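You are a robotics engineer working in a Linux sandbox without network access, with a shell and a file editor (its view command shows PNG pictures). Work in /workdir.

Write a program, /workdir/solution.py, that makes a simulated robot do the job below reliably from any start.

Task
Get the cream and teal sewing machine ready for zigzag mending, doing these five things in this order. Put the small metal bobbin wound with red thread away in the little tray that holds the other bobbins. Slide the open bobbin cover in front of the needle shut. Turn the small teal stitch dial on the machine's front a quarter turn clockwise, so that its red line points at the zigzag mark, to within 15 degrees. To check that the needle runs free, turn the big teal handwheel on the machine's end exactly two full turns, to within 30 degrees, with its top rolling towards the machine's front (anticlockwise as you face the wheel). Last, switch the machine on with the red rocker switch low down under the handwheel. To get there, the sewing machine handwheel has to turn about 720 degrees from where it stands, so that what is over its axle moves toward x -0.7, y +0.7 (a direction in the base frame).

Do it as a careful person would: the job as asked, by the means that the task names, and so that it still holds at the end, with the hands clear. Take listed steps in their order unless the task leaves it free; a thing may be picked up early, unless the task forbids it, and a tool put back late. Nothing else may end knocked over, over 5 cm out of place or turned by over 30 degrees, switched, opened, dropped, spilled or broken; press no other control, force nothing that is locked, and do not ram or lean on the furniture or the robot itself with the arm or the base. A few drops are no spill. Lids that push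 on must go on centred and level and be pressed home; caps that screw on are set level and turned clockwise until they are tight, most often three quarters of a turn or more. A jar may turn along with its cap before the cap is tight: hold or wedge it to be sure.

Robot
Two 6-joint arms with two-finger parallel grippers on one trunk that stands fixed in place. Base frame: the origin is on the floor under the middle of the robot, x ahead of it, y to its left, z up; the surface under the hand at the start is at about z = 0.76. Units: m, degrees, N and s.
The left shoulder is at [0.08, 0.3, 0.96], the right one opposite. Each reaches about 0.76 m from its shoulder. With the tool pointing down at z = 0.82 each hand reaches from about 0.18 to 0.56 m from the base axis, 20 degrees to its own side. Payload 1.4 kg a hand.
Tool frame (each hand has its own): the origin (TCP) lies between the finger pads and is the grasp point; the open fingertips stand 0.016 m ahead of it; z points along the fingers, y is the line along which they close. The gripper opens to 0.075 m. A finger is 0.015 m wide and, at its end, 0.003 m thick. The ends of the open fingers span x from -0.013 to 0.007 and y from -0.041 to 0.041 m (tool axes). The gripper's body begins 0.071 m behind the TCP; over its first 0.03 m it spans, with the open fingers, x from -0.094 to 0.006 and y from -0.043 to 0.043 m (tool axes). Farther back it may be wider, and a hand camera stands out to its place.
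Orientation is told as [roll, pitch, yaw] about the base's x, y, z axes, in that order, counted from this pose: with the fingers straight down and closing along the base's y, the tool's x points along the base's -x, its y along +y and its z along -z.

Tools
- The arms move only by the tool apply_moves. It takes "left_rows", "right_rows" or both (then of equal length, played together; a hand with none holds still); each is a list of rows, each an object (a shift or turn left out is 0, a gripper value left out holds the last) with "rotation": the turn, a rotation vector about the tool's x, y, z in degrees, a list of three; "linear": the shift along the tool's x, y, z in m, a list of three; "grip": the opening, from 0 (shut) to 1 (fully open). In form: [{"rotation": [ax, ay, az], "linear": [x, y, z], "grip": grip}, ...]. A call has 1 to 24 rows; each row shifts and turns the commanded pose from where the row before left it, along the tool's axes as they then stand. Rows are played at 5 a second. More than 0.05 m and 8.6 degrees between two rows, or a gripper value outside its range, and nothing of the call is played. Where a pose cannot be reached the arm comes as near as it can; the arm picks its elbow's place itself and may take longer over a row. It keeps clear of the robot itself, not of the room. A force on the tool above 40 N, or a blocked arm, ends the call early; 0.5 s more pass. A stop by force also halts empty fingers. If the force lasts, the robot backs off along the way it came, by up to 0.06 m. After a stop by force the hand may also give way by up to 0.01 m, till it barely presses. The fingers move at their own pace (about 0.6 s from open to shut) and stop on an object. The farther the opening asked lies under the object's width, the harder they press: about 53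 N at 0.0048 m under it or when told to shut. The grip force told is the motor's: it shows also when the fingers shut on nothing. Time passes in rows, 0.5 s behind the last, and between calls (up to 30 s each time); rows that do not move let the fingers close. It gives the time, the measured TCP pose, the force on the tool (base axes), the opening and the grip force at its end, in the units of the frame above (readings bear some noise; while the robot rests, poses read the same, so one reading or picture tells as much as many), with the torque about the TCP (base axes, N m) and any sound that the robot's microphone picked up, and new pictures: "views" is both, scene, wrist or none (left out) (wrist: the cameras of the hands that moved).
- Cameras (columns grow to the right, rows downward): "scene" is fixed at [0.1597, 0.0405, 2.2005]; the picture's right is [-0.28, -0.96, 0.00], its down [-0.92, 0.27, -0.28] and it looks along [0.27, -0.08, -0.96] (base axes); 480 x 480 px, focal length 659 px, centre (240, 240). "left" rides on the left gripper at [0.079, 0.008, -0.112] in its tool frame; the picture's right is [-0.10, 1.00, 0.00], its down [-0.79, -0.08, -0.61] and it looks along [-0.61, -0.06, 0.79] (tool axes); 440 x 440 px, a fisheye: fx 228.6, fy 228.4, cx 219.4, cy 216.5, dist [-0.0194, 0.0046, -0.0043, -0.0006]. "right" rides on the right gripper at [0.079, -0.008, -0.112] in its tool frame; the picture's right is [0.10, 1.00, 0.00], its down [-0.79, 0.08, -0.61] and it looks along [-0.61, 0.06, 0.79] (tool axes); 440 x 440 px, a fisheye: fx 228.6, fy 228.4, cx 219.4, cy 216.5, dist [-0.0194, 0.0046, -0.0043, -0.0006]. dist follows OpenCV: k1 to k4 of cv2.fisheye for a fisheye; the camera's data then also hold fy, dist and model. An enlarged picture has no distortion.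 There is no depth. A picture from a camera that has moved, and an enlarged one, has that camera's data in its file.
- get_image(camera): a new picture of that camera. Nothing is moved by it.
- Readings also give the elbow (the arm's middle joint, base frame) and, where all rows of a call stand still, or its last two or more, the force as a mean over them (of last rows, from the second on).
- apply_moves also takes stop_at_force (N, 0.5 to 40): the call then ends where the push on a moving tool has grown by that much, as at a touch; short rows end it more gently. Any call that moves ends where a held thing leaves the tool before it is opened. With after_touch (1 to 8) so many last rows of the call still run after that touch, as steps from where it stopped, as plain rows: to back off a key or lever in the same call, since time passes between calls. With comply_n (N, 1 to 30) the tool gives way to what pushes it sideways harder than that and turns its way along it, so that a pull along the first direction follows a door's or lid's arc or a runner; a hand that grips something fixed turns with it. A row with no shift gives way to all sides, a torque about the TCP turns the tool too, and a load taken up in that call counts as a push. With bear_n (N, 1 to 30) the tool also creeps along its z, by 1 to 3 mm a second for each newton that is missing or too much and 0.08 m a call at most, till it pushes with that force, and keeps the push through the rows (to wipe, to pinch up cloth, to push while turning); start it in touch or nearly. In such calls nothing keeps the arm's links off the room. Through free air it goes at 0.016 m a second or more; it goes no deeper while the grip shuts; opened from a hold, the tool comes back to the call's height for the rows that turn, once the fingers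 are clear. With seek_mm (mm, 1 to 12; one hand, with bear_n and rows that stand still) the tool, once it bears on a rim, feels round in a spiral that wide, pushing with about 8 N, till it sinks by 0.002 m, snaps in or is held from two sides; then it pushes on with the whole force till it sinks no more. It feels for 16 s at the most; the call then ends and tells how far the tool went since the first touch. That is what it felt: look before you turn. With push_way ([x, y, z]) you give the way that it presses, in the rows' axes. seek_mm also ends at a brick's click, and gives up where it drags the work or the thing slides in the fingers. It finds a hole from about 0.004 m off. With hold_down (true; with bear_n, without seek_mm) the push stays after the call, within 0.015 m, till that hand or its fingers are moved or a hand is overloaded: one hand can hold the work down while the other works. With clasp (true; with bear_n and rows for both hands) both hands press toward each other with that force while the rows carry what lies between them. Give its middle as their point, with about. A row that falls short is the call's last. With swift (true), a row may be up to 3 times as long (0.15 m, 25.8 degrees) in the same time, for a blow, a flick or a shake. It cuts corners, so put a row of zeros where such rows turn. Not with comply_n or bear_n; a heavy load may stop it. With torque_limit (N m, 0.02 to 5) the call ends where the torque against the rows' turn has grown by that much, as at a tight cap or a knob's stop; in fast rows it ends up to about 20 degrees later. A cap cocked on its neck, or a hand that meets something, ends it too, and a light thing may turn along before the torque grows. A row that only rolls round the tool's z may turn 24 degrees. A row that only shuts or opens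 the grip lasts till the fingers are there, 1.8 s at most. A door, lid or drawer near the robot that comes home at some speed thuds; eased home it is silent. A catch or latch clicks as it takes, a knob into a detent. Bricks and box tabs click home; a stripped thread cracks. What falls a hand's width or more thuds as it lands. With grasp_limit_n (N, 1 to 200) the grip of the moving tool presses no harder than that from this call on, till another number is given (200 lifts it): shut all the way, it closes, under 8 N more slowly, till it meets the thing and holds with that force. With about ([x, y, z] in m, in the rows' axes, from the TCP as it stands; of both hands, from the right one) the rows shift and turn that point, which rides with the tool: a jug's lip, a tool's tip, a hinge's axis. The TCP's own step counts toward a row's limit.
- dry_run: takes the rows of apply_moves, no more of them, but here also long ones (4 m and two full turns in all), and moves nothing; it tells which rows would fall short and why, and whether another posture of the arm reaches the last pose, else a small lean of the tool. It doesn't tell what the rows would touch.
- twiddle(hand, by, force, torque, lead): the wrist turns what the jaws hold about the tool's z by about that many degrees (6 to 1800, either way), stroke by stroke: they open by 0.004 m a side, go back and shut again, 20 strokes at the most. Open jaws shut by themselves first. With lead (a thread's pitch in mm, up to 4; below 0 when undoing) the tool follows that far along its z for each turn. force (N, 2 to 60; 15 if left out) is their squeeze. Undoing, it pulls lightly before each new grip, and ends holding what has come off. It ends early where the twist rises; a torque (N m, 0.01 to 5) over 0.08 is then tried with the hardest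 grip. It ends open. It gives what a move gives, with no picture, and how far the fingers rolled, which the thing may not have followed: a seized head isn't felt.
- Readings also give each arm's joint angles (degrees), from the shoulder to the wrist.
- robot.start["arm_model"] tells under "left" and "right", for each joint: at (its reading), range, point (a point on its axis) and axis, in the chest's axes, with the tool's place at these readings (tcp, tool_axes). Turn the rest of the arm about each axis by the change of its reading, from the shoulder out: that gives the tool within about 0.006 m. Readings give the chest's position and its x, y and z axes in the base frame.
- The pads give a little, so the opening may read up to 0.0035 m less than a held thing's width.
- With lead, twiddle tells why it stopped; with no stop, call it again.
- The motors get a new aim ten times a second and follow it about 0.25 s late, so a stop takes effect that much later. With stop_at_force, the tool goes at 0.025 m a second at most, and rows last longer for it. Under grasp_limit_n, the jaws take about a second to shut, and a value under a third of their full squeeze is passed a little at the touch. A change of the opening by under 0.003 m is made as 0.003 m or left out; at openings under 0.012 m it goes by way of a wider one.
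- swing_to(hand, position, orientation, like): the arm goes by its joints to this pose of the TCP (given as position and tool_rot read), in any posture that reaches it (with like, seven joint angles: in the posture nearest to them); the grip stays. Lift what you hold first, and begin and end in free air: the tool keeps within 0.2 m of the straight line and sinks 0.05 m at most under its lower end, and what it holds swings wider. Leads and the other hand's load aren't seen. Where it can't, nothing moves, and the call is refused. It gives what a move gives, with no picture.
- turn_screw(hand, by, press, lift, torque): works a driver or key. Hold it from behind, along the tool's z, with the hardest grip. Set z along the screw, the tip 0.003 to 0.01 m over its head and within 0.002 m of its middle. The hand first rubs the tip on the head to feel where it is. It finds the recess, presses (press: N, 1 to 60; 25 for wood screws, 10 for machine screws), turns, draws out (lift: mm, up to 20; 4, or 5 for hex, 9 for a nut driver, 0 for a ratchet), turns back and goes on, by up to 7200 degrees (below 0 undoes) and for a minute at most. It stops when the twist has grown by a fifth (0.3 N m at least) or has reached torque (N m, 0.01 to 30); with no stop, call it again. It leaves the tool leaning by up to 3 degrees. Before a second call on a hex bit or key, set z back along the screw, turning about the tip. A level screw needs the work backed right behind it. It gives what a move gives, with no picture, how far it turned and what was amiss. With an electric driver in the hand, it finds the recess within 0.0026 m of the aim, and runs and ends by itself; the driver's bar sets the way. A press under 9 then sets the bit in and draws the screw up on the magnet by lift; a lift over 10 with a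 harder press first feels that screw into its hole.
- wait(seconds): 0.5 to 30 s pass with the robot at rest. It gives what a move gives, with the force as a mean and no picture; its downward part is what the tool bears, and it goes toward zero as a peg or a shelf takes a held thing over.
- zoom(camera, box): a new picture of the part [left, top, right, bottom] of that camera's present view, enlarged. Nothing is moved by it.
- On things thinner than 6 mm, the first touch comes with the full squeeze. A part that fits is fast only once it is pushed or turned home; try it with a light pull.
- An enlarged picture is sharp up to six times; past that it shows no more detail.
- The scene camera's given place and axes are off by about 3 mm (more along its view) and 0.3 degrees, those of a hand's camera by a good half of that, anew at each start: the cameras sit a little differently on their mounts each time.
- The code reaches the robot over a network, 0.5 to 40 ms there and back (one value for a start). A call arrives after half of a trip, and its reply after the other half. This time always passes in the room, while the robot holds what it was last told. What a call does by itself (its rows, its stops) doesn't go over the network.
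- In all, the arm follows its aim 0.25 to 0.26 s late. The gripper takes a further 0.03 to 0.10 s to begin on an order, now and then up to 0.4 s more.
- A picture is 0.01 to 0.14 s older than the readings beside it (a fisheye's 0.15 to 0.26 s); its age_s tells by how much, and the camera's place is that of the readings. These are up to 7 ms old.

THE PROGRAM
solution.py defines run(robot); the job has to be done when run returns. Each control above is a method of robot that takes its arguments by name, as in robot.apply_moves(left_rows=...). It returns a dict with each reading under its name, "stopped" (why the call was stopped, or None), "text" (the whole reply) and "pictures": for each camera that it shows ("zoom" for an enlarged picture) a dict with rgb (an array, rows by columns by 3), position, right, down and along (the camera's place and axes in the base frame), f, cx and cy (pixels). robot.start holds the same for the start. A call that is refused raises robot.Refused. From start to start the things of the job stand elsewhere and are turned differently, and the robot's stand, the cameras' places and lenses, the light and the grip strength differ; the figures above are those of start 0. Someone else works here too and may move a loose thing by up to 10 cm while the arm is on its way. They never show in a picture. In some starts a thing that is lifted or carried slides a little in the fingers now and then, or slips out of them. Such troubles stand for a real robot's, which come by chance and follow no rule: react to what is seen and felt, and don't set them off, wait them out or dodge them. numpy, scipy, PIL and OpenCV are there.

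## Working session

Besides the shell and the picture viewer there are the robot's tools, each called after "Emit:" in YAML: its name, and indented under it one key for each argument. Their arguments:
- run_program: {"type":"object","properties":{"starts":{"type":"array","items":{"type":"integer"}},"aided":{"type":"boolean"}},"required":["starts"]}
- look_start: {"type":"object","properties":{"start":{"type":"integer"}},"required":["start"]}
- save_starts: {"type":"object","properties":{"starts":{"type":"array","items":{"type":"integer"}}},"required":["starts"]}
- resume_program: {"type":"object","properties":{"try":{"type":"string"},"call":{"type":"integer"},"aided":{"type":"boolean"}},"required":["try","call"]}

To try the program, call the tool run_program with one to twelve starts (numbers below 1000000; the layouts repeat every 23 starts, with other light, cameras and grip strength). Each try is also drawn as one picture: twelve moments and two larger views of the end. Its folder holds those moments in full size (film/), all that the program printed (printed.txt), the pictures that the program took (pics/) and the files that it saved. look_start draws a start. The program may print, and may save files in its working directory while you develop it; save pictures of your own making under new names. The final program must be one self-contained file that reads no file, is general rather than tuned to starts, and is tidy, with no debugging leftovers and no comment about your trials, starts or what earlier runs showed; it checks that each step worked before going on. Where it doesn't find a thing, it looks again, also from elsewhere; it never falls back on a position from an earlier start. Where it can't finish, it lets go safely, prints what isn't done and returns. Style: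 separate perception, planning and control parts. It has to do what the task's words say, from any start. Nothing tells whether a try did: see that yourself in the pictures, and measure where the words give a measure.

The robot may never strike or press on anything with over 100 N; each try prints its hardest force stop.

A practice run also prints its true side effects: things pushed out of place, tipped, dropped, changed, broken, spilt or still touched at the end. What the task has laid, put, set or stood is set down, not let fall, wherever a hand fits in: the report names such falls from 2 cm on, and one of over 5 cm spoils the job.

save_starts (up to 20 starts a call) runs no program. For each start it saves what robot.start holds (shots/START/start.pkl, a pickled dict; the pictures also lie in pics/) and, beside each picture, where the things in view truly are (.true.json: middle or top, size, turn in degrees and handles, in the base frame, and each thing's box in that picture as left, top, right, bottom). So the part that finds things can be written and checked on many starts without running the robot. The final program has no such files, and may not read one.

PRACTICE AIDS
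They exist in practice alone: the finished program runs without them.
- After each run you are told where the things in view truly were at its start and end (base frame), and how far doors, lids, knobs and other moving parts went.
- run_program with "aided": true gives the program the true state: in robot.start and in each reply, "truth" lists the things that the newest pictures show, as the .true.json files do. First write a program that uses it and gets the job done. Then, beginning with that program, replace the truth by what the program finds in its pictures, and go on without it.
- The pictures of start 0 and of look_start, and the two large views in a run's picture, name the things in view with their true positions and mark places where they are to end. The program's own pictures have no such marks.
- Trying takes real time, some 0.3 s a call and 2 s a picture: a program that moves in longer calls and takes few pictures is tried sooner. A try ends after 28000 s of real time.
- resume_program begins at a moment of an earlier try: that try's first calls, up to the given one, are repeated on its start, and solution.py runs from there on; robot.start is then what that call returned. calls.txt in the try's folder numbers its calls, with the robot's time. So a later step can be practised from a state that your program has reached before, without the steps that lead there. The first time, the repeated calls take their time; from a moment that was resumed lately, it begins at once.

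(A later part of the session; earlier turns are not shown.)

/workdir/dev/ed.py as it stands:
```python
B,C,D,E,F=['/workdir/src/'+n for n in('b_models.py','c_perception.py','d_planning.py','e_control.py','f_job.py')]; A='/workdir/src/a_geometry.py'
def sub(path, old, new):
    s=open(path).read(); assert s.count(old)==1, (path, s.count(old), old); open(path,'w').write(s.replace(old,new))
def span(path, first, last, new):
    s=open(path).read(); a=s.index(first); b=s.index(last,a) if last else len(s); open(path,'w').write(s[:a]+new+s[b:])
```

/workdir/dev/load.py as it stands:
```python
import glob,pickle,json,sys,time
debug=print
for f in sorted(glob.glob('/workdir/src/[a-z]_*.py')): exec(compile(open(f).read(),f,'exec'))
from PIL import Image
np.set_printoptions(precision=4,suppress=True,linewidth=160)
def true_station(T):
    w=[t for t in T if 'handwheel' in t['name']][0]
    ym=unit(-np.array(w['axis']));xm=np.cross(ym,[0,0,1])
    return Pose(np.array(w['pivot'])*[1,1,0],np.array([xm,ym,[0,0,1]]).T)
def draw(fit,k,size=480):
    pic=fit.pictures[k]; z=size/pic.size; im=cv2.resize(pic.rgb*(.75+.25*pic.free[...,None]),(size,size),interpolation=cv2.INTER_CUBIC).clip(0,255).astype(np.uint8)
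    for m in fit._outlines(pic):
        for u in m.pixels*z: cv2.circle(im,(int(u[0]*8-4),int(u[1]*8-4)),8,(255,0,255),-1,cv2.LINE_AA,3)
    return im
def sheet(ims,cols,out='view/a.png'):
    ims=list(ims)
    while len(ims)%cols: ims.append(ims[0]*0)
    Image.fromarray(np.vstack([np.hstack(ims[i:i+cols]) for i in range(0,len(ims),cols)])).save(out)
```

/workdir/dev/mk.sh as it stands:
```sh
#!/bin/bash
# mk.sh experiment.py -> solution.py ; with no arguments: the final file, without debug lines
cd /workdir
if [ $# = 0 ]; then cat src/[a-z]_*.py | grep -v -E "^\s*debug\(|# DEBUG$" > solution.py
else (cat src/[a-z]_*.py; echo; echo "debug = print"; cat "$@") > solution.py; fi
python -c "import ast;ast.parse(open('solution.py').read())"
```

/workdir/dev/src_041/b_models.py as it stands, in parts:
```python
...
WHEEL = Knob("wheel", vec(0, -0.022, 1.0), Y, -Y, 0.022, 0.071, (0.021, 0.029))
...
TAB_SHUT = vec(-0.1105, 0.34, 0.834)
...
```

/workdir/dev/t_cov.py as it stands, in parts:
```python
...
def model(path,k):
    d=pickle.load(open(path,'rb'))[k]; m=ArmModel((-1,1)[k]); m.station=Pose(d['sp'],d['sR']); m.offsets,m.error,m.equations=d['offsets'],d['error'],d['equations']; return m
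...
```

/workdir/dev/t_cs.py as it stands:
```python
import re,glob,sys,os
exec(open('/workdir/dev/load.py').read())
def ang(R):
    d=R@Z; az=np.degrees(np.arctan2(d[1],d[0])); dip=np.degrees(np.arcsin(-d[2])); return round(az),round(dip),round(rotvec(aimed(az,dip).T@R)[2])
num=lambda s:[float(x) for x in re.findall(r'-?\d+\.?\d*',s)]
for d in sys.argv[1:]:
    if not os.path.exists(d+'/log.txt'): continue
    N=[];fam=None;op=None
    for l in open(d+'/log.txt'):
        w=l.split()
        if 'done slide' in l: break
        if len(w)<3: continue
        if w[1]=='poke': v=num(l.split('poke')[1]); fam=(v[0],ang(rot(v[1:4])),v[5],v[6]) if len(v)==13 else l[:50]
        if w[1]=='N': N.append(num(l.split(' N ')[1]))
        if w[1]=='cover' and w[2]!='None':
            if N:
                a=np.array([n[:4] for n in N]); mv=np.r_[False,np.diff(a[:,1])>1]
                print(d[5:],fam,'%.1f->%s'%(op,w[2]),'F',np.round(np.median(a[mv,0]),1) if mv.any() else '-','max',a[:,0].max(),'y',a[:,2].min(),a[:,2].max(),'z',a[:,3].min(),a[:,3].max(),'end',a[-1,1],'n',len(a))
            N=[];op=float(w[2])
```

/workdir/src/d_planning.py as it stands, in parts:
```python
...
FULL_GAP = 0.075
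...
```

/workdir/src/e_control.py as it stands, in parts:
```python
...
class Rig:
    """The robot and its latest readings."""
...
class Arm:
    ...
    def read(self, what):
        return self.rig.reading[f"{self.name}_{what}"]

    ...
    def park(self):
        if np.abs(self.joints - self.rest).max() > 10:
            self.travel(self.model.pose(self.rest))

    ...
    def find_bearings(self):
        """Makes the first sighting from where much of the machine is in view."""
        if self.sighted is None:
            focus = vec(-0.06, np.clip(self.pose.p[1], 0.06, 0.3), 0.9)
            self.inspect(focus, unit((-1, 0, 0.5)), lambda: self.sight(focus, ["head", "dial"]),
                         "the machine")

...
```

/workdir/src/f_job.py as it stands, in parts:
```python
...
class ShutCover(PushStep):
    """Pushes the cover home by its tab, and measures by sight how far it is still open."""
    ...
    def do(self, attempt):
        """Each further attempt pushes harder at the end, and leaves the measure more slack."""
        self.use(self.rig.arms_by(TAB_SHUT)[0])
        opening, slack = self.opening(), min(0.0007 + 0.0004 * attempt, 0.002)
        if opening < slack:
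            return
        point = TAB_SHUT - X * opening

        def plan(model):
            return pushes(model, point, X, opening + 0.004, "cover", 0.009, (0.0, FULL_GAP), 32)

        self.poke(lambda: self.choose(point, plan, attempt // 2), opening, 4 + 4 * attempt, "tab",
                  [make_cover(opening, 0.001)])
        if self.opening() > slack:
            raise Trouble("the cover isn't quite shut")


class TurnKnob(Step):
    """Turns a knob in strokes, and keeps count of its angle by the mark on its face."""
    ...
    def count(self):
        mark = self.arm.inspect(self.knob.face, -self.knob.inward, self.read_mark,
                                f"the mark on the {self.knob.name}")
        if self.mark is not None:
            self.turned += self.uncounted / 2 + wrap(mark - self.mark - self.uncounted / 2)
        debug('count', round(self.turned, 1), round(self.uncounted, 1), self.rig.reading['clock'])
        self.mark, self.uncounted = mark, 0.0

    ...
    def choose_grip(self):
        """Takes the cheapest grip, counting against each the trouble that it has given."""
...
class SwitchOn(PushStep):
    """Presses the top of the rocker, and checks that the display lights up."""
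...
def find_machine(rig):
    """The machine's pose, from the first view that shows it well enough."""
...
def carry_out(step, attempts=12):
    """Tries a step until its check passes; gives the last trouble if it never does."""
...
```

```bash
cd /workdir && python - <<'EOF'
exec(open('dev/ed.py').read())
sub(F,"""        point = TAB_SHUT - X * opening
""","""        point, leeway = TAB_SHUT - X * opening, 0.009 if opening > 0.01 else 0.011
""")
sub(F,"""opening + 0.004, "cover", 0.009, (0.0, FULL_GAP), 32)""","""opening + 0.004, "cover", leeway, (0.0, FULL_GAP), 32)""")
EOF
cat > dev/x16.py <<'EOF'

def run(robot):
    rig=Rig(robot); station=find_machine(rig)
    for arm in rig.arms: arm.model.station=station
    rig.arms[1].park(); rig.arms[0].find_bearings(); carry_out(ShutCover(rig))
    w=TurnKnob(rig,"wheel",WHEEL,720,12,False); w.choose_grip(); w.count()
    carry_out(SwitchOn(rig),6)
    for arm in rig.arms: arm.park()
EOF
dev/mk.sh dev/x16.py dev/x_rec.py
```

```text
(no output)
```

Emit:
run_program:
  starts: [870,88,101,23]
  aided: true

```text
start 870: the program ran to its end; ended at 195 s after 138 calls; force stops 0; side effects: none; picture: runs/045_start870/film.png
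truly, at the start (base frame, m): bobbin middle [0.699, 0.214, 0.766], turned -37.0 degrees; bobbin tray top [0.735, 0.283, 0.763], turned 135.0 degrees; sewing machine bobbin cover middle [0.801, 0.175, 0.837], slid to 0.042 (shut 0.0, open 0.042); sewing machine stitch dial middle [0.634, -0.059, 0.96], turned to 0.0 degrees (shut 0.0, open 180.0); sewing machine handwheel middle [0.642, -0.164, 1.0], turned to -0.0 degrees (shut 0.0, open 360.0); sewing machine power switch middle [0.633, -0.145, 0.805], turned to -7.0 degrees (shut -7.0, open 7.0); pin cushion middle [0.42, -0.219, 0.78]; folded top middle [0.578, -0.34, 0.836], turned -129.0 degrees; folded shirt middle [0.573, -0.343, 0.813], turned -128.0 degrees; folded jeans middle [0.573, -0.338, 0.78], turned -130.0 degrees; thread spool middle [0.348, -0.093, 0.786], turned 135.0 degrees; thread spool middle [0.397, -0.072, 0.786], turned 135.0 degrees; thread spool middle [0.419, -0.023, 0.786], turned 135.0 degrees; bobbin middle [0.685, 0.305, 0.77], turned 45.0 degrees; sewing desk right top drawer middle [0.484, -0.102, 0.623], slid to 0.0 (shut 0.0, open 0.343); bobbin middle [0.713, 0.333, 0.77], turned 45.0 degrees
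truly, at the end (base frame, m): bobbin middle [0.699, 0.214, 0.766], turned -37.0 degrees; bobbin tray top [0.735, 0.283, 0.763], turned 135.0 degrees; sewing machine bobbin cover middle [0.831, 0.145, 0.837], slid to 0.0003 (shut 0.0, open 0.042); sewing machine stitch dial middle [0.634, -0.059, 0.96], turned to 0.0 degrees (shut 0.0, open 180.0); sewing machine handwheel middle [0.642, -0.164, 1.0], turned to -0.0 degrees (shut 0.0, open 360.0); sewing machine power switch middle [0.633, -0.145, 0.805], turned to 7.0 degrees (shut -7.0, open 7.0); pin cushion middle [0.42, -0.219, 0.78]; folded top middle [0.578, -0.34, 0.836], turned -129.0 degrees; folded shirt middle [0.573, -0.343, 0.813], turned -128.0 degrees; folded jeans middle [0.573, -0.338, 0.78], turned -130.0 degrees; thread spool middle [0.348, -0.093, 0.786], turned 135.0 degrees; thread spool middle [0.397, -0.072, 0.786], turned 135.0 degrees
truly, parts that move: sewing machine bobbin cover slides from 0 (shut) to 42 (open) mm: 42 at the start, 0.3 to 42 on the way, 0.3 at the end; sewing machine stitch dial turns from 0 (shut) to 180 (open) degrees: 0 at the start, 0 to 0 on the way, 0 at the end; sewing machine handwheel turns from 0 (shut) to 360 (open) degrees: -0 at the start, -0 to -0 on the way, -0 at the end; sewing machine power switch turns from -7 (shut) to 7 (open) degrees: -7 at the start, -7 to 7 on the way, 7 at the end; sewing desk right top drawer slides from 0 (shut) to 343 (open) mm: 0 at the start, 0 to 0 on the way, 0 at the end; sewing machine speed slider slides from 0 (shut) to 50 (open) mm: 0 at the start, 0 to 0 on the way, 0 at the end; sewing machine start button slides from 0 (shut) to 2 (open) mm: -0 at the start, -0 to -0 on the way, -0 at the end; sewing machine presser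 foot slides from 0 (shut) to 12 (open) mm: 12 at the start, 11.9 to 12 on the way, 11.9 at the end

start 88: the program ran to its end; ended at 197 s after 134 calls; force stops 0; side effects: none; picture: runs/045_start88/film.png
truly, at the start (base frame, m): bobbin middle [0.699, 0.214, 0.766], turned -37.0 degrees; bobbin tray top [0.735, 0.283, 0.763], turned 135.0 degrees; sewing machine bobbin cover middle [0.801, 0.175, 0.837], slid to 0.042 (shut 0.0, open 0.042); sewing machine stitch dial middle [0.634, -0.059, 0.96], turned to 0.0 degrees (shut 0.0, open 180.0); sewing machine handwheel middle [0.642, -0.164, 1.0], turned to -0.0 degrees (shut 0.0, open 360.0); pin cushion middle [0.42, -0.219, 0.78]; folded top middle [0.578, -0.34, 0.836], turned -129.0 degrees; folded shirt middle [0.573, -0.343, 0.813], turned -128.0 degrees; folded jeans middle [0.573, -0.338, 0.78], turned -130.0 degrees; thread spool middle [0.348, -0.093, 0.786], turned 135.0 degrees; thread spool middle [0.397, -0.072, 0.786], turned 135.0 degrees; thread spool middle [0.419, -0.023, 0.786], turned 135.0 degrees; bobbin middle [0.685, 0.305, 0.77], turned 45.0 degrees; sewing desk right top drawer middle [0.484, -0.102, 0.623], slid to 0.0 (shut 0.0, open 0.343); bobbin middle [0.713, 0.333, 0.77], turned 45.0 degrees; sewing machine plug middle [0.756, -0.36, 0.89], turned -135.0 degrees
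truly, at the end (base frame, m): bobbin middle [0.699, 0.214, 0.766], turned -37.0 degrees; bobbin tray top [0.735, 0.283, 0.763], turned 135.0 degrees; sewing machine bobbin cover middle [0.831, 0.145, 0.837], slid to 0.0 (shut 0.0, open 0.042); sewing machine stitch dial middle [0.634, -0.059, 0.96], turned to 0.0 degrees (shut 0.0, open 180.0); sewing machine handwheel middle [0.642, -0.164, 1.0], turned to 0.0 degrees (shut 0.0, open 360.0); sewing machine power switch middle [0.633, -0.145, 0.805], turned to 7.0 degrees (shut -7.0, open 7.0); pin cushion middle [0.42, -0.219, 0.78]; folded top middle [0.578, -0.34, 0.836], turned -129.0 degrees; folded shirt middle [0.573, -0.343, 0.813], turned -128.0 degrees; folded jeans middle [0.573, -0.338, 0.78], turned -130.0 degrees; thread spool middle [0.348, -0.093, 0.786], turned 135.0 degrees; thread spool middle [0.397, -0.072, 0.786], turned 135.0 degrees
truly, parts that move: sewing machine bobbin cover slides from 0 (shut) to 42 (open) mm: 42 at the start, 0 to 42 on the way, 0 at the end; sewing machine stitch dial turns from 0 (shut) to 180 (open) degrees: 0 at the start, 0 to 0 on the way, 0 at the end; sewing machine handwheel turns from 0 (shut) to 360 (open) degrees: -0 at the start, -0 to -0 on the way, 0 at the end; sewing desk right top drawer slides from 0 (shut) to 343 (open) mm: 0 at the start, 0 to 0 on the way, 0 at the end; sewing machine speed slider slides from 0 (shut) to 50 (open) mm: 0 at the start, 0 to 0 on the way, 0 at the end; sewing machine start button slides from 0 (shut) to 2 (open) mm: -0 at the start, -0 to -0 on the way, -0 at the end; sewing machine needle bar slides from 0 (shut) to 11 (open) mm: 0 at the start, 0 to 0 on the way, 0 at the end; sewing machine presser foot slides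 from 0 (shut) to 12 (open) mm: 12 at the start, 11.9 to 12 on the way, 11.9 at the end

start 101: the program ran to its end; ended at 207 s after 139 calls; force stops 0; side effects: none; picture: runs/045_start101/film.png
truly, at the start (base frame, m): bobbin middle [0.544, 0.181, 0.766], turned -101.0 degrees; bobbin tray top [0.52, 0.32, 0.763], turned 180.0 degrees; sewing machine bobbin cover middle [0.643, 0.29, 0.837], slid to 0.042 (shut 0.0, open 0.042); sewing machine stitch dial middle [0.69, 0.007, 0.96], turned to 0.0 degrees (shut 0.0, open 180.0); sewing machine handwheel middle [0.77, -0.062, 1.0], turned to -0.0 degrees (shut 0.0, open 360.0); sewing machine power switch middle [0.75, -0.054, 0.805], turned to -7.0 degrees (shut -7.0, open 7.0); bobbin middle [0.469, 0.3, 0.77], turned 90.0 degrees; bobbin middle [0.469, 0.34, 0.77], turned 90.0 degrees; bobbin middle [0.503, 0.34, 0.77], turned 90.0 degrees; thread spool middle [0.512, -0.22, 0.786], turned -180.0 degrees; bobbin tray middle [0.52, 0.32, 0.766], turned 180.0 degrees; bobbin middle [0.537, 0.3, 0.77], turned 90.0 degrees; bobbin middle [0.537, 0.34, 0.77], turned 90.0 degrees; bobbin middle [0.571, 0.3, 0.77], turned 90.0 degrees; bobbin middle [0.571, 0.34, 0.77], turned 90.0 degrees; thread spool middle [0.532, -0.17, 0.786], turned -180.0 degrees
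truly, at the end (base frame, m): bobbin middle [0.544, 0.181, 0.766], turned -101.0 degrees; bobbin tray top [0.52, 0.32, 0.763], turned 180.0 degrees; sewing machine bobbin cover middle [0.685, 0.29, 0.837], slid to 0.0 (shut 0.0, open 0.042); sewing machine stitch dial middle [0.69, 0.007, 0.96], turned to 0.0 degrees (shut 0.0, open 180.0); sewing machine handwheel middle [0.77, -0.062, 1.0], turned to -0.0 degrees (shut 0.0, open 360.0); sewing machine power switch middle [0.75, -0.054, 0.805], turned to 7.0 degrees (shut -7.0, open 7.0); bobbin middle [0.469, 0.34, 0.77], turned 90.0 degrees; bobbin middle [0.469, 0.3, 0.77], turned 90.0 degrees; bobbin middle [0.503, 0.34, 0.77], turned 90.0 degrees; bobbin tray middle [0.52, 0.32, 0.766], turned 180.0 degrees; bobbin middle [0.537, 0.34, 0.77], turned 90.0 degrees; thread spool middle [0.512, -0.22, 0.786], turned -180.0 degrees; bobbin middle [0.537, 0.3, 0.77], turned 90.0 degrees; bobbin middle [0.571, 0.34, 0.77], turned 90.0 degrees; bobbin middle [0.571, 0.3, 0.77], turned 90.0 degrees; thread spool middle [0.532, -0.17, 0.786], turned -180.0 degrees
truly, parts that move: sewing machine bobbin cover slides from 0 (shut) to 42 (open) mm: 42 at the start, 0 to 42 on the way, 0 at the end; sewing machine stitch dial turns from 0 (shut) to 180 (open) degrees: 0 at the start, 0 to 0 on the way, 0 at the end; sewing machine handwheel turns from 0 (shut) to 360 (open) degrees: -0 at the start, -0 to -0 on the way, -0 at the end; sewing machine power switch turns from -7 (shut) to 7 (open) degrees: -7 at the start, -7 to 7 on the way, 7 at the end; sewing machine start button slides from 0 (shut) to 2 (open) mm: -0 at the start, -0 to -0 on the way, -0 at the end; sewing machine speed slider slides from 0 (shut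) to 50 (open) mm: 0 at the start, 0 to 0 on the way, 0 at the end; sewing machine needle bar slides from 0 (shut) to 11 (open) mm: 0 at the start, 0 to 0 on the way, 0 at the end; sewing machine presser foot slides from 0 (shut) to 12 (open) mm: 12 at the start, 11.9 to 12 on the way, 11.9 at the end

start 23: the program ran to its end; ended at 189 s after 137 calls; force stops 0; side effects: none; picture: runs/045_start23/film.png
truly, at the start (base frame, m): bobbin middle [0.569, 0.117, 0.766], turned 166.0 degrees; bobbin tray top [0.665, 0.212, 0.763], turned 135.0 degrees; sewing machine bobbin cover middle [0.73, 0.104, 0.837], slid to 0.042 (shut 0.0, open 0.042); sewing machine stitch dial middle [0.563, -0.129, 0.96], turned to 0.0 degrees (shut 0.0, open 180.0); sewing machine handwheel middle [0.572, -0.234, 1.0], turned to -0.0 degrees (shut 0.0, open 360.0); sewing machine power switch middle [0.563, -0.215, 0.805], turned to -7.0 degrees (shut -7.0, open 7.0); pin cushion middle [0.349, -0.29, 0.78]; folded top middle [0.507, -0.411, 0.836], turned -129.0 degrees; folded shirt middle [0.502, -0.414, 0.813], turned -128.0 degrees; folded jeans middle [0.502, -0.409, 0.78], turned -130.0 degrees; thread spool middle [0.327, -0.143, 0.786], turned 135.0 degrees; thread spool middle [0.277, -0.164, 0.786], turned 135.0 degrees; thread spool middle [0.348, -0.093, 0.786], turned 135.0 degrees; bobbin middle [0.614, 0.234, 0.77], turned 45.0 degrees; bobbin middle [0.643, 0.262, 0.77], turned 45.0 degrees; sewing desk right top drawer middle [0.413, -0.173, 0.623], slid to 0.0 (shut 0.0, open 0.343)
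truly, at the end (base frame, m): bobbin middle [0.569, 0.117, 0.766], turned 166.0 degrees; bobbin tray top [0.665, 0.212, 0.763], turned 135.0 degrees; sewing machine bobbin cover middle [0.76, 0.074, 0.837], slid to 0.0 (shut 0.0, open 0.042); sewing machine stitch dial middle [0.563, -0.129, 0.96], turned to 0.0 degrees (shut 0.0, open 180.0); sewing machine handwheel middle [0.572, -0.234, 1.0], turned to -0.0 degrees (shut 0.0, open 360.0); sewing machine power switch middle [0.563, -0.215, 0.805], turned to 7.0 degrees (shut -7.0, open 7.0); pin cushion middle [0.349, -0.29, 0.78]; folded top middle [0.507, -0.411, 0.836], turned -129.0 degrees; folded shirt middle [0.502, -0.414, 0.813], turned -128.0 degrees; folded jeans middle [0.502, -0.409, 0.78], turned -130.0 degrees; thread spool middle [0.277, -0.164, 0.786], turned 135.0 degrees; thread spool middle [0.327, -0.143, 0.786], turned 135.0 degrees; thread spool middle [0.348, -0.093, 0.786], turned 135.0 degrees; sewing machine plug middle [0.685, -0.43, 0.89], turned -135.0 degrees
truly, parts that move: sewing machine bobbin cover slides from 0 (shut) to 42 (open) mm: 42 at the start, -0 to 42 on the way, 0 at the end; sewing machine stitch dial turns from 0 (shut) to 180 (open) degrees: 0 at the start, 0 to 0 on the way, 0 at the end; sewing machine handwheel turns from 0 (shut) to 360 (open) degrees: -0 at the start, -0 to -0 on the way, -0 at the end; sewing machine power switch turns from -7 (shut) to 7 (open) degrees: -7 at the start, -7 to 7 on the way, 7 at the end; sewing desk right top drawer slides from 0 (shut) to 343 (open) mm: 0 at the start, 0 to 0 on the way, 0 at the end; sewing machine speed slider slides from 0 (shut) to 50 (open) mm: 0 at the start, 0 to 0 on the way, 0 at the end; sewing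 machine start button slides from 0 (shut) to 2 (open) mm: -0 at the start, -0 to -0 on the way, -0 at the end; sewing machine needle bar slides from 0 (shut) to 11 (open) mm: 0 at the start, 0 to 0 on the way, 0 at the end
```

```bash
cd /workdir && python dev/t_cs.py runs/045_*; for d in runs/045_*; do echo == $d; awk '/done slide/{f=1} f' $d/log.txt | grep -E "  N |STOP|HEARD|done sw|Trying" | tail -5 | cut -c1-90; done
```

```text
045_start101 (0.0, (0, 15, 90), 0.0, 0.0) 40.4->-1.4 F 5.2 max 11.4 y -0.7 0.1 z -3.4 -1.0 end 39.2 n 22
045_start23 (0.0, (-6, 5, 75), 0.0, 0.0) 41.1->-0.4 F 4.5 max 9.5 y 0.2 1.0 z -4.1 -0.9 end 40.3 n 22
045_start870 (0.075, (20, 5, 105), -9.0, 0.0) 41.3->0.2 F 4.4 max 7.0 y -1.0 1.6 z -2.2 1.1 end 48.6 n 21
045_start88 (0.075, (20, 5, 105), -9.0, 0.0) 41.2->-0.2 F 2.0 max 4.6 y -0.2 2.5 z -2.5 3.8 end 49.6 n 19
== runs/045_start101
 125   N 3.5 [ 0.8 -0.9 -1. ] 0.4 39.3 [ 1.9  0.4 -0.5 -1.4 -2.5  0.9]
 127   N 5.0 [ 1.1 -0.8 -0.9] 0.5 39.2 [ 2.6  0.1 -0.5 -1.9 -3.5  1.1]
 128 HEARD 128 click
 129   N 6.7 [ 1.1  2.1 -0.3] 0.5 38.7 [ 3.2 -0.2 -0.2 -2.4 -4.6  1.3]
 138 done switch the machine on 201.8
== runs/045_start23
 123   N 3.0 [ 0.4 -0.1 -1.8] 0.7 129.7 [ 0.6 -0.3 -1.1 -2.4 -1.8  0.7]
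 125   N 4.4 [ 0.4 -0.4 -2.2] 1.0 129.6 [ 0.9 -0.6 -1.5 -3.6 -2.7  1. ]
 126 HEARD 126 click
 127   N 6.1 [-0.   1.6 -1.1] 1.1 129.3 [ 1.  -1.  -1.6 -4.9 -3.4  1.2]
 135 done switch the machine on 181.8
== runs/045_start870
 123   N 5.7 [ 0.3 -1.9 -3.3] 1.3 103.3 [ 1.1 -0.7 -1.5 -5.3 -3.   1.2]
 125   N 7.7 [ 0.4 -2.2 -4.3] 1.5 103.3 [ 1.5 -1.1 -2.  -7.  -3.8  1.7]
 126 HEARD 126 click
 127   N 10.3 [ 0.  -0.1 -2.1] 1.5 103.0 [ 1.9 -1.7 -2.4 -8.5 -5.1  2.2]
 136 done switch the machine on 189.0
== runs/045_start88
 119   N 5.3 [ 0.4 -1.3 -5.1] 1.5 103.2 [ 1.1 -1.  -1.5 -5.8 -2.9  1.1]
 121   N 7.3 [ 0.6 -1.7 -5.8] 1.5 103.1 [ 1.4 -1.4 -1.7 -7.2 -3.8  1.5]
 122 HEARD 122 click
 123   N 9.8 [ 0.1  0.  -3.8] 1.5 103.1 [ 1.9 -1.8 -2.3 -8.3 -4.7  1.8]
 132 done switch the machine on 190.8
```

```bash
cd /workdir && rm -rf dev/src_046 && cp -r src dev/src_046 && cat dev/mk.sh && dev/mk.sh && wc -l solution.py && awk 'length>100' solution.py | wc -l && grep -n -i -E "debug|trial|start [0-9]|layout|run [0-9]" solution.py; python -m pyflakes solution.py 2>&1 | head; python -c "import ast;ast.parse(open('solution.py').read())"
```

```text
#!/bin/bash
# mk.sh experiment.py -> solution.py ; with no arguments: the final file, without debug lines
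cd /workdir
if [ $# = 0 ]; then cat src/[a-z]_*.py | grep -v -E "^\s*debug\(|# DEBUG$" > solution.py
else (cat src/[a-z]_*.py; echo; echo "debug = print"; cat "$@") > solution.py; fi
python -c "import ast;ast.parse(open('solution.py').read())"
1762 solution.py
0
python3.13: No module named pyflakes
```

```bash
cd /workdir && wc -l src/*.py && ls runs | tail -20
```

```text
  113 src/a_geometry.py
  155 src/b_models.py
  454 src/c_perception.py
  333 src/d_planning.py
  316 src/e_control.py
  412 src/f_job.py
 1783 total
039_start35
040_start32
040_start35
041_start101
041_start110
041_start35
042_start19
042_start23
042_start45
042_start870
043_start19
043_start65
043_start870
044_start19
044_start65
044_start870
045_start101
045_start23
045_start870
045_start88
```

```bash
cd /workdir && sed -n 1,520p solution.py
```

```text
"""Gets the sewing machine ready for zigzag mending.

Parts: geometry and models, perception, planning, control, and the job itself.
Units are metres and degrees. The machine frame lies on the floor under the root of
the handwheel: x points from the machine's front to its back, y to the needle end.
"""
import collections
import contextlib
import copy
import itertools
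import math
from dataclasses import dataclass, field, replace

import cv2
import numpy as np
from scipy.spatial.transform import Rotation

# --------------------------------------------------------------------------------------
# Geometry
# --------------------------------------------------------------------------------------

X, Y, Z = np.eye(3)


def vec(*values):
    return np.array(values, float)


def norm(v):
    return float(np.linalg.norm(v))


def unit(v):
    return np.asarray(v, float) / norm(v)


def rot(rotvec):
    """The matrix of a rotation vector."""
    return cv2.Rodrigues(np.radians(np.asarray(rotvec, float)))[0]


def rotvec(matrix):
    return Rotation.from_matrix(matrix).as_rotvec(degrees=True)


def wrap(angle, period=360.0):
    return (angle + period / 2) % period - period / 2


class Pose:
    """A place and an orientation; `a @ b` chains two, `a(points)` maps points."""

    def __init__(self, p=(0, 0, 0), R=None):
        self.p = np.asarray(p, float)
        self.R = np.eye(3) if R is None else R

    def __matmul__(self, other):
        return Pose(self.R @ other.p + self.p, self.R @ other.R)

    def __call__(self, points):
        return np.asarray(points, float) @ self.R.T + self.p

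    @property
    def inverse(self):
        return Pose(-self.R.T @ self.p, self.R.T)

    @property
    def yaw(self):
        return math.degrees(math.atan2(self.R[1, 0], self.R[0, 0]))

    def shifted(self, shift):
        return Pose(self.p + shift, self.R)

    def nudged(self, twist):
        """Shifted by twist[:3] and turned about its own origin by twist[3:], in outer axes."""
        return Pose(self.p + twist[:3], rot(twist[3:]) @ self.R)

    def twist_to(self, other):
        return np.r_[other.p - self.p, rotvec(other.R @ self.R.T)]

    def turned_about(self, point, turn):
        R = rot(turn)
        return Pose(point + R @ (self.p - point), R @ self.R)


def flat_pose(x, y, yaw):
    return Pose((x, y, 0), rot(Z * yaw))


def rounded_box(low, high, radius=0.0):
    """Points whose convex hull is a box with rounded edges."""
    low, high = np.asarray(low, float) + radius, np.asarray(high, float) - radius
    octant = [unit(d) for d in itertools.product(range(3), repeat=3) if max(d) == 2]
    points = []
    for upper in itertools.product((False, True), repeat=3):
        corner, signs = np.where(upper, high, low), np.where(upper, 1, -1)
        points += [corner + radius * signs * d for d in octant] if radius else [corner]
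    return np.array(points)


def turned_shape(centre, axis, profile, sides=32):
    """Points on a body of revolution; the profile lists (distance along the axis, radius)."""
    u = X if abs(axis[0]) < 0.5 else Y
    angles = np.arange(sides)[:, None] * 2 * np.pi / sides
    ring = np.cos(angles) * u + np.sin(angles) * np.cross(axis, u)
    return np.vstack([np.asarray(centre) + along * axis + r * ring for along, r in profile])


def box_distance(points, low, high):
    """Signed distance of points from a box, negative inside."""
    out = np.maximum(np.asarray(low) - points, points - np.asarray(high))
    return np.linalg.norm(np.maximum(out, 0), axis=-1) + np.minimum(out.max(axis=-1), 0)

# --------------------------------------------------------------------------------------
# Models of the things of the job
# --------------------------------------------------------------------------------------

DESK = 0.76
WOOD = vec(1.25, 1.0, 0.73)


def tint(rgb):
    """Green against red: teal is well above 0, cream near 0, wood below, red far below."""
    return (rgb[..., 1] - rgb[..., 0]) / (rgb[..., 1] + rgb[..., 0] + 10)


def darkness(rgb):
    return -np.log(np.maximum(rgb.max(axis=-1), 0) + 8)


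def blueness(rgb):
    """Blue against red: cream is a little below 0, wood well below."""
    return (rgb[..., 2] - rgb[..., 0]) / (rgb[..., 2] + rgb[..., 0] + 10)


@dataclass(eq=False)
class Part:
    """A convex shape whose outline, within `zone`, shows as a step of `contrast` in a cue."""
    name: str
    points: np.ndarray
    contrast: float
    inside: tuple = (-np.inf, np.inf)
    landmark: bool = False
    cue: object = tint
    zone: tuple = ((-np.inf,) * 3, (np.inf,) * 3)


@dataclass(eq=False)
class Thing:
    """A rigid body; `slack` is how unsure its pose is along and about x, y and z."""
    parts: list
    pose: Pose = field(default_factory=Pose)
    slack: tuple = (0,) * 6
    blockers: tuple = ()


@dataclass(eq=False)
class Knob:
    """A round teal control that is to be turned about `axis`; its face bears a radial mark."""
    name: str
    face: np.ndarray
    inward: np.ndarray
    axis: np.ndarray
    height: float
    width: float
    mark_radii: tuple


TEAL, PALE_TEAL, RED = (0.06, 1.0), (0.02, 1.0), (-1.0, -0.25)

WHEEL = Knob("wheel", vec(0, -0.022, 1.0), Y, -Y, 0.022, 0.071, (0.021, 0.029))
DIAL = Knob("dial", vec(-0.0897, 0.057, 0.96), X, X, 0.019, 0.037, (0.008, 0.014))
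SWITCH_TOP, ROCKER_TILT = vec(-0.0203, -0.009, 0.817), rot(7 * X)
DISPLAY = vec(-0.0712, 0.032, 0.8742), vec(-0.0711, 0.082, 0.8962)
TAB_SHUT = vec(-0.1105, 0.34, 0.834)
COVER_TRAVEL = 0.042
TRAY_HALF = vec(0.075, 0.045)
TRAY_INNER_HALF = vec(0.070, 0.040)
TRAY_FLOOR, TRAY_RIM = DESK + 0.004, DESK + 0.012
BOBBIN_RADIUS, BOBBIN_HEIGHT = 0.0106, 0.0115

MACHINE_BOXES = {
    "bed": ((-0.096, 0.0, DESK), (0.095, 0.42, 0.84)),
    "pillar": ((-0.071, 0.0, 0.83), (0.071, 0.116, 1.052)),
    "arm": ((-0.056, 0.1, 0.97), (0.059, 0.305, 1.052)),
    "head": ((-0.061, 0.296, 0.91), (0.059, 0.39, 1.052)),
    "top": ((-0.068, 0.098, 1.0), (0.036, 0.33, 1.072)),
    "wheel": ((-0.033, -0.022, 0.967), (0.033, 0.0, 1.033)),
    "dial": ((-0.09, 0.039, 0.942), (-0.07, 0.075, 0.978)),
    "cover": ((-0.152, 0.318, 0.828), (-0.09, 0.362, 0.842)),
}


def make_machine():
    wheel = turned_shape((0, 0, 1.0), Y, [(-0.0012, 0.0354), (-0.0186, 0.0354), (-0.0222, 0.0318)])
    dial = turned_shape((0, 0.057, 0.96), X,
                        [(-0.0705, 0.0186), (-0.0883, 0.0186), (-0.0896, 0.0173)])
    ring = turned_shape((0.014, 0.1193, 0), Z, [(1.0503, 0.0202), (1.0705, 0.0202)])
    button = turned_shape((0, 0.338, 0.95), X, [(-0.056, 0.0085), (-0.0615, 0.0085)])
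    head = rounded_box((-0.0563, 0.2956, 0.9106), (0.059, 0.3815, 1.0519), 0.0199)
    slider = rounded_box((-0.0677, 0.2263, 1.0036), (-0.055, 0.2377, 1.0184), 0.0015)
    plate = rounded_box((-0.047, 0.2997, 0.8393), (0.042, 0.3803, 0.8394))
    bed = rounded_box((-0.0957, 0.0, 0.7667), (0.094, 0.42, 0.8405), 0.0072)
    rocker = Pose((-0.0205, -0.004, 0.8054), ROCKER_TILT)(
        rounded_box((-0.0085, -0.0036, -0.0156), (0.0085, 0.0, 0.0156), 0.0015))
    rocker = np.vstack([rocker, rocker * (1, 0, 1) + (0, -0.001, 0.0005)])
    parts = [Part("wheel", wheel, 0.11, PALE_TEAL, True, zone=((-1, -1, 0), (1, -0.003, 2))),
             Part("dial", dial, 0.17, TEAL, True),
             Part("head", head, 0.17, TEAL, True), Part("ring", ring, 0.17, TEAL),
             Part("slider", slider, 0.17), Part("button", button, -0.25),
             Part("display", rounded_box(*DISPLAY), 0.06), Part("plate", plate, 0.2, cue=darkness),
             Part("bed", bed, 0.15, (-0.2, 0.1), cue=blueness),
             Part("switch", rocker, -0.4, RED, True)]
    insets = {"bed": 0.008, "pillar": 0.004, "arm": 0.004, "head": 0.018}
    return Thing(parts, blockers=tuple((np.add(MACHINE_BOXES[name][0], inset),
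                                        np.subtract(MACHINE_BOXES[name][1], inset))
                                       for name, inset in insets.items()))


def make_cover(opening, slack):
    tab = rounded_box(TAB_SHUT + (0, -0.015, -0.006), TAB_SHUT + (0.013, 0.015, 0.006), 0.002)
    return Thing([Part("tab", tab, 0.17, TEAL, True)], Pose(-X * opening), (slack, 0, 0, 0, 0, 0))


def make_tray(pose, slack):
    corner, points = 0.0081, []
    for z, inset in ((TRAY_RIM, 0.0019), (TRAY_RIM - 0.0019, 0), (DESK + 0.0005, 0.0016)):
        for signs in itertools.product((-1, 1), repeat=2):
            for a in np.linspace(0, np.pi / 2, 5):
                edge = TRAY_HALF + 0.0002 - corner + (corner - inset) * vec(np.cos(a), np.sin(a))
                points.append([*(edge * signs), z])
    return Thing([Part("tray", np.array(points), 0.18, (-0.22, 0.15), True, blueness)], pose,
                 (slack, slack, 0, 0, 0, 500 * slack))


def make_bobbin(pose):
    """The red bobbin; its pose is that of its middle, with z along its axle."""
    top, under = BOBBIN_HEIGHT / 2, BOBBIN_HEIGHT / 2 - 0.0012

    def disc(radius, *heights):
        return turned_shape((0, 0, 0), Z, [(height, radius) for height in heights], 16)

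    return Thing([Part("flange", disc(BOBBIN_RADIUS, under, top), 0.1, (-0.22, 0.1)),
                  Part("thread", disc(0.0098, -under, under), -0.3, RED),
                  Part("hole", disc(0.003, top), -0.25)], pose, (0.004, 0.004, 0.0007, 0, 0, 10))


def make_fingers(gap):
    """The ends of both fingers, in tool axes."""
    profile = [(0.0041, 0.016, 0.0025), (0.0067, 0.0134, 0.0025), (-0.0058, 0.016, 0.0025),
               (0.0044, -0.014, 0.0094), (-0.031, -0.014, 0.0094)]
    shapes = [np.array([(x, side * (gap / 2 + y), z) for x, z, thickness in profile
                        for y in (0.0003, thickness)]) for side in (-1, 1)]
    zone = ((-0.02, -0.1, -0.004), (0.1, 0.1, 0.1))
    return Thing([Part("finger", shape, 0.5, cue=darkness, zone=zone) for shape in shapes])


def hand_hulls(gap):
    """Convex shapes that together cover the hand, in tool axes."""
    profile = [(-0.009, 0.0165, 0.004), (0.007, 0.0165, 0.004),
               (0.007, -0.06, 0.022), (-0.08, -0.06, 0.022)]
    fingers = [np.array([(x, side * (gap / 2 + y), z) for x, z, thickness in profile
                         for y in (0, thickness)]) for side in (-1, 1)]
    half = max(0.043, gap / 2 + 0.024)
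    return fingers + [rounded_box((-0.094, -half, -0.095), (0.008, half, -0.06)),
                      rounded_box((-0.075, -0.032, -0.2), (-0.012, 0.032, -0.09))]


# --------------------------------------------------------------------------------------
# Perception
# --------------------------------------------------------------------------------------

def colour_gains(data):
    """Gains that take out a camera's colour cast, from a picture that shows the wooden desk."""
    rgb = cv2.GaussianBlur(np.asarray(data["rgb"], np.float32), (0, 0), 1.5)
    wood = rgb[(np.abs(tint(rgb) + 0.14) < 0.11) & (blueness(rgb) < -0.14)]
    if len(wood) < 2000:
        return np.ones(3)
    return WOOD / np.median(wood / (wood[:, 1:2] + 1e-6), axis=0)


class Picture:
    """A picture with its lens. `mount` is the camera's pose on whatever carries it."""

    def __init__(self, data, gains=1.0, carrier=None, grain=1.0):
        self.grain = grain
        self.rgb = (np.asarray(data["rgb"]) * gains).astype(np.float32)
        self.size = self.rgb.shape[0]
        axes = np.array([data["right"], data["down"], data["along"]]).T
        pose = Pose(data["position"], Rotation.from_matrix(axes).as_matrix())
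        self.mount = pose if carrier is None else carrier.inverse @ pose
        self.focal = vec(data["f"], data.get("fy", data["f"]))
        self.centre = vec(data["cx"], data["cy"])
        self.dist = data["dist"] if data.get("model") == "fisheye" else None
        self.free = np.zeros((self.size, self.size), np.uint8)
        self.free[3:-3, 3:-3] = 1
        if self.dist is not None:
            rows, columns = np.indices(self.free.shape)
            self.free[np.hypot(columns - self.centre[0], rows - self.centre[1])
                      > 1.01 * self.focal[0]] = 0

    def _bend(self, angle):
        return angle * (1 + sum(k * angle ** (2 * i + 2) for i, k in enumerate(self.dist)))

    def project(self, points):
        """Pixels of points given in the camera's axes."""
        if self.dist is None:
            return self.centre + self.focal * points[..., :2] / np.maximum(points[..., 2:], 1e-3)
        radius = np.linalg.norm(points[..., :2], axis=-1, keepdims=True) + 1e-12
        angle = np.minimum(np.arctan2(radius, points[..., 2:]), 1.5)
        return self.centre + self.focal * points[..., :2] / radius * self._bend(angle)

    def ray(self, pixel):
        plane = (pixel - self.centre) / self.focal
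        if self.dist is None:
            return unit([*plane, 1])
        angles = np.linspace(0, 1.4, 200)
        angle = np.interp(norm(plane), self._bend(angles), angles)
        return vec(*(plane / (norm(plane) + 1e-12) * math.sin(angle)), math.cos(angle))

    def sample(self, pixels, image=None):
        grid = (np.clip(pixels, -9, self.size + 9) - 0.5).astype(np.float32)
        return cv2.remap(self.rgb if image is None else image, grid[..., 0], grid[..., 1],
                         cv2.INTER_LINEAR, borderMode=cv2.BORDER_REPLICATE)

    def shows(self, pixels):
        index = np.clip(pixels, 0, self.size - 1).astype(int)
        return self.free[index[..., 1], index[..., 0]] > 0

    def hide_hand(self, gap):
        """Marks the pixels that the camera's own hand covers."""
        covered = np.zeros_like(self.free)
        share = np.linspace(0, 1, 6)[:, None, None, None]
        for hull in hand_hulls(gap):
            points = (hull[:, None] * share + hull[None] * (1 - share)).reshape(-1, 3)
            points = self.mount.inverse(points)
            pixels = np.clip(self.project(points[points[:, 2] > 0.005]), -3000, 3000)
            cv2.fillConvexPoly(covered, cv2.convexHull(pixels.astype(np.int32)), 1)
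        self.free[cv2.dilate(covered, np.ones((5, 5), np.uint8)) > 0] = 0

    def colours_at(self, carrier, points):
        """Colours of a 2-D array of points, and which of them are in view."""
        pixels = self.project((carrier @ self.mount).inverse(points))
        return self.sample(pixels), self.shows(pixels)

    def box_round(self, carrier, point, half):
        """A square of the picture round a point, for enlarging."""
        pixel = self.project((carrier @ self.mount).inverse(point))
        left, top = (np.clip(pixel, half, self.size - half) - half).astype(int).tolist()
        return [left, top, left + 2 * half, top + 2 * half]


def level_grid(low, high, z, step):
    """Points on a level plane, indexed by x and y."""
    x, y = np.meshgrid(*(np.arange(a, b, step) for a, b in zip(low, high)), indexing="ij")
    return np.dstack([x, y, np.full_like(x, z)])


def outline(points, picture, spacing, most=48):
    """Samples on the outline of a convex shape: their places, pixels and outward normals."""
    towards = unit(points.mean(axis=0))
    depth = points @ towards
    if depth.min() < 0.01 or towards[2] < 0.2:
        return None
    across = unit(np.cross(towards, Y if abs(towards[1]) < 0.9 else X))
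    plane = np.c_[points @ across, points @ np.cross(towards, across)] / depth[:, None]
    start = points[cv2.convexHull((plane * 1000).astype(np.float32), returnPoints=False)[:, 0]]
    side = np.roll(start, -1, axis=0) - start
    corners = picture.project(start)
    lengths = np.linalg.norm(np.roll(corners, -1, axis=0) - corners, axis=1)
    run = np.r_[0, np.cumsum(lengths)]
    count = int(min(most, run[-1] / spacing))
    if count < 6:
        return None
    at = (np.arange(count) + 0.5) * run[-1] / count
    k = np.searchsorted(run, at) - 1
    places = start[k] + side[k] * ((at - run[k]) / lengths[k])[:, None]
    pixels = picture.project(places)
    tangents = picture.project(places + 0.01 * side[k]) - pixels
    normals = tangents[:, ::-1] * (1, -1) / (np.linalg.norm(tangents, axis=1)[:, None] + 1e-12)
    return places, pixels, normals * np.sign(np.sum((pixels - corners.mean(axis=0)) * normals))


def blocked(points, eye, boxes):
    """Which points a box hides from the eye."""
    hidden = np.zeros(len(points), bool)
    way = eye - points
    way[np.abs(way) < 1e-9] = 1e-9
    for low, high in boxes:
        a, b = (low - points) / way, (high - points) / way
        enter, leave = np.minimum(a, b).max(axis=1), np.maximum(a, b).min(axis=1)
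        hidden |= np.maximum(enter, 0) < np.minimum(leave, 1)
    return hidden


def edge_strength(part, inner, outer):
    """How well cue values on both sides of an edge match the part, about 0 to 1."""
    return (inner - outer) / part.contrast * ((inner > part.inside[0]) & (inner < part.inside[1]))


def find_edges(picture, part, pixels, normals, reach):
    """Offsets along the normals to the part's edge, and where one was found."""
    step, blur, width = picture.grain / 2, 2, 6
    half = int(reach / step) + width + 1
    offsets = np.arange(-half, half + 1) * step
    lines = pixels[:, None] + normals[:, None] * offsets[:, None]
    beside = (normals[:, ::-1] * (1, -1))[:, None]
    colours = sum(picture.sample(lines + beside * k) for k in (-1, 0, 1)) / 3
    sums = np.c_[np.zeros(len(pixels)), np.cumsum(part.cue(colours), axis=1)]
    k = np.arange(width, 2 * half - width + 1)
    run = width - blur + 1
    strength = edge_strength(part, (sums[:, k - blur + 1] - sums[:, k - width]) / run,
                             (sums[:, k + width + 1] - sums[:, k + blur]) / run)
    merit = np.minimum(strength, 1) + 0.15 * np.clip(strength, 0, 3)
    best = np.argmax(merit - 0.3 * (offsets[k] / reach) ** 2, axis=1)
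    rows = np.arange(len(pixels))
    window = colours[rows[:, None], k[best][:, None] + np.arange(-width, width + 1)]
    inner, outer = window[:, :2].mean(axis=1), window[:, -2:].mean(axis=1)
    span = (inner - outer)[:, None]
    share = np.sum((window - outer[:, None]) * span, axis=-1) / (np.sum(span ** 2, axis=-1) + 1e-6)
    fine = (np.clip(share, 0, 1).sum(axis=1) - width - 0.5) * step
    return offsets[k[best]] + fine, strength[rows, best] > 0.45


@dataclass
class Match:
    """Outline points of a part, in its thing's frame, and where a picture shows them."""
    picture: Picture
    thing: Thing
    part: Part
    points: np.ndarray
    pixels: np.ndarray
    normals: np.ndarray
    weights: np.ndarray
    sought: int = 0


class Fit:
    """Moves a camera's carrier and some things, within their slack, until outlines match."""

    def __init__(self, pictures, carrier, things, spacing=3.0):
        self.pictures, self.carrier, self.things, self.spacing = pictures, carrier, things, spacing
        self.bodies = [carrier] + things
        slack = np.concatenate([body.slack for body in self.bodies]).astype(float)
        self.spread = np.diag(slack)[:, slack > 0]
        self.state = np.zeros(self.spread.shape[1])
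        self.covariance = np.eye(len(self.state))
        self.matches = []

    def poses(self, state=None):
        twists = (self.spread @ (self.state if state is None else state)).reshape(-1, 6)
        return {body: body.pose.nudged(twist) if twist.any() else body.pose
                for body, twist in zip(self.bodies, twists)}

    def pose(self, body):
        return self.poses()[body]

    def _outlines(self, picture):
        poses = self.poses()
        camera = poses[self.carrier] @ picture.mount
        for thing in self.things:
            to_camera = camera.inverse @ poses[thing]
            for part in thing.parts:
                found = outline(to_camera(part.points), picture, self.spacing)
                if found is None:
                    continue
                places, pixels, normals = found
                points = to_camera.inverse(places)
                seen = picture.shows(pixels) & (box_distance(points, *part.zone) < 0)
                for other in self.things:
                    if other.blockers:
                        eye = poses[other].inverse @ camera
                        seen &= ~blocked(eye(places), eye.p, other.blockers)
                if seen.sum() >= 5:
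                    blur = picture.focal[0] * 0.0003 / np.linalg.norm(places[seen], axis=1)
                    yield Match(picture, thing, part, points[seen], pixels[seen],
                                normals[seen], 1 / np.hypot(0.3, blur), int(seen.sum()))

    def _landmarks(self, reach):
        """Matches that slide whole landmark outlines over the first picture."""
        picture, groups = self.pictures[0], []
        shifts = np.mgrid[-reach:reach + 1, -reach:reach + 1].reshape(2, -1).T
        for m in self._outlines(picture):
            if not m.part.landmark:
                continue
            cue = cv2.GaussianBlur(m.part.cue(picture.rgb), (0, 0), 0.8)
            moved = m.pixels + shifts[:, None]
            strength = edge_strength(m.part, picture.sample(moved - 2.5 * m.normals, cue),
                                     picture.sample(moved + 2.5 * m.normals, cue))
            score = np.clip(strength, -1, 1).mean(axis=1)
            best = np.argmax(score - 0.05 * np.sum(shifts ** 2, axis=1) / reach ** 2)
            if score[best] > 0.3:
                count = len(m.pixels)
                groups.append([replace(m, pixels=moved[best], normals=np.tile(axis, (count, 1)),
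                                       weights=np.full(count, 0.5 / math.sqrt(count)))
                               for axis in np.eye(2)])
        return groups

    def _measure(self, reach):
        self.matches = []
        for picture in self.pictures:
            scale = picture.focal[0] / self.pictures[0].focal[0]
            for m in self._outlines(picture):
                offset, found = find_edges(picture, m.part, m.pixels, m.normals, reach * scale)
                pixels = m.pixels + m.normals * offset[:, None]
                self.matches.append(replace(
                    m, points=m.points[found], pixels=pixels[found], normals=m.normals[found],
                    weights=m.weights[found] / max(1.0, reach / 2)))

    def _misses(self, state):
        poses, misses = self.poses(state), [np.zeros(0)]
        for m in self.matches:
            to_camera = (poses[self.carrier] @ m.picture.mount).inverse @ poses[m.thing]
            gap = m.picture.project(to_camera(m.points)) - m.pixels
            misses.append(np.sum(gap * m.normals, axis=1) * m.weights)
        return misses

    def _solve(self):
        identity = np.eye(len(self.state))
        for tolerance in (6.0, 3.0, 1.5)[:3 * len(identity)]:
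```

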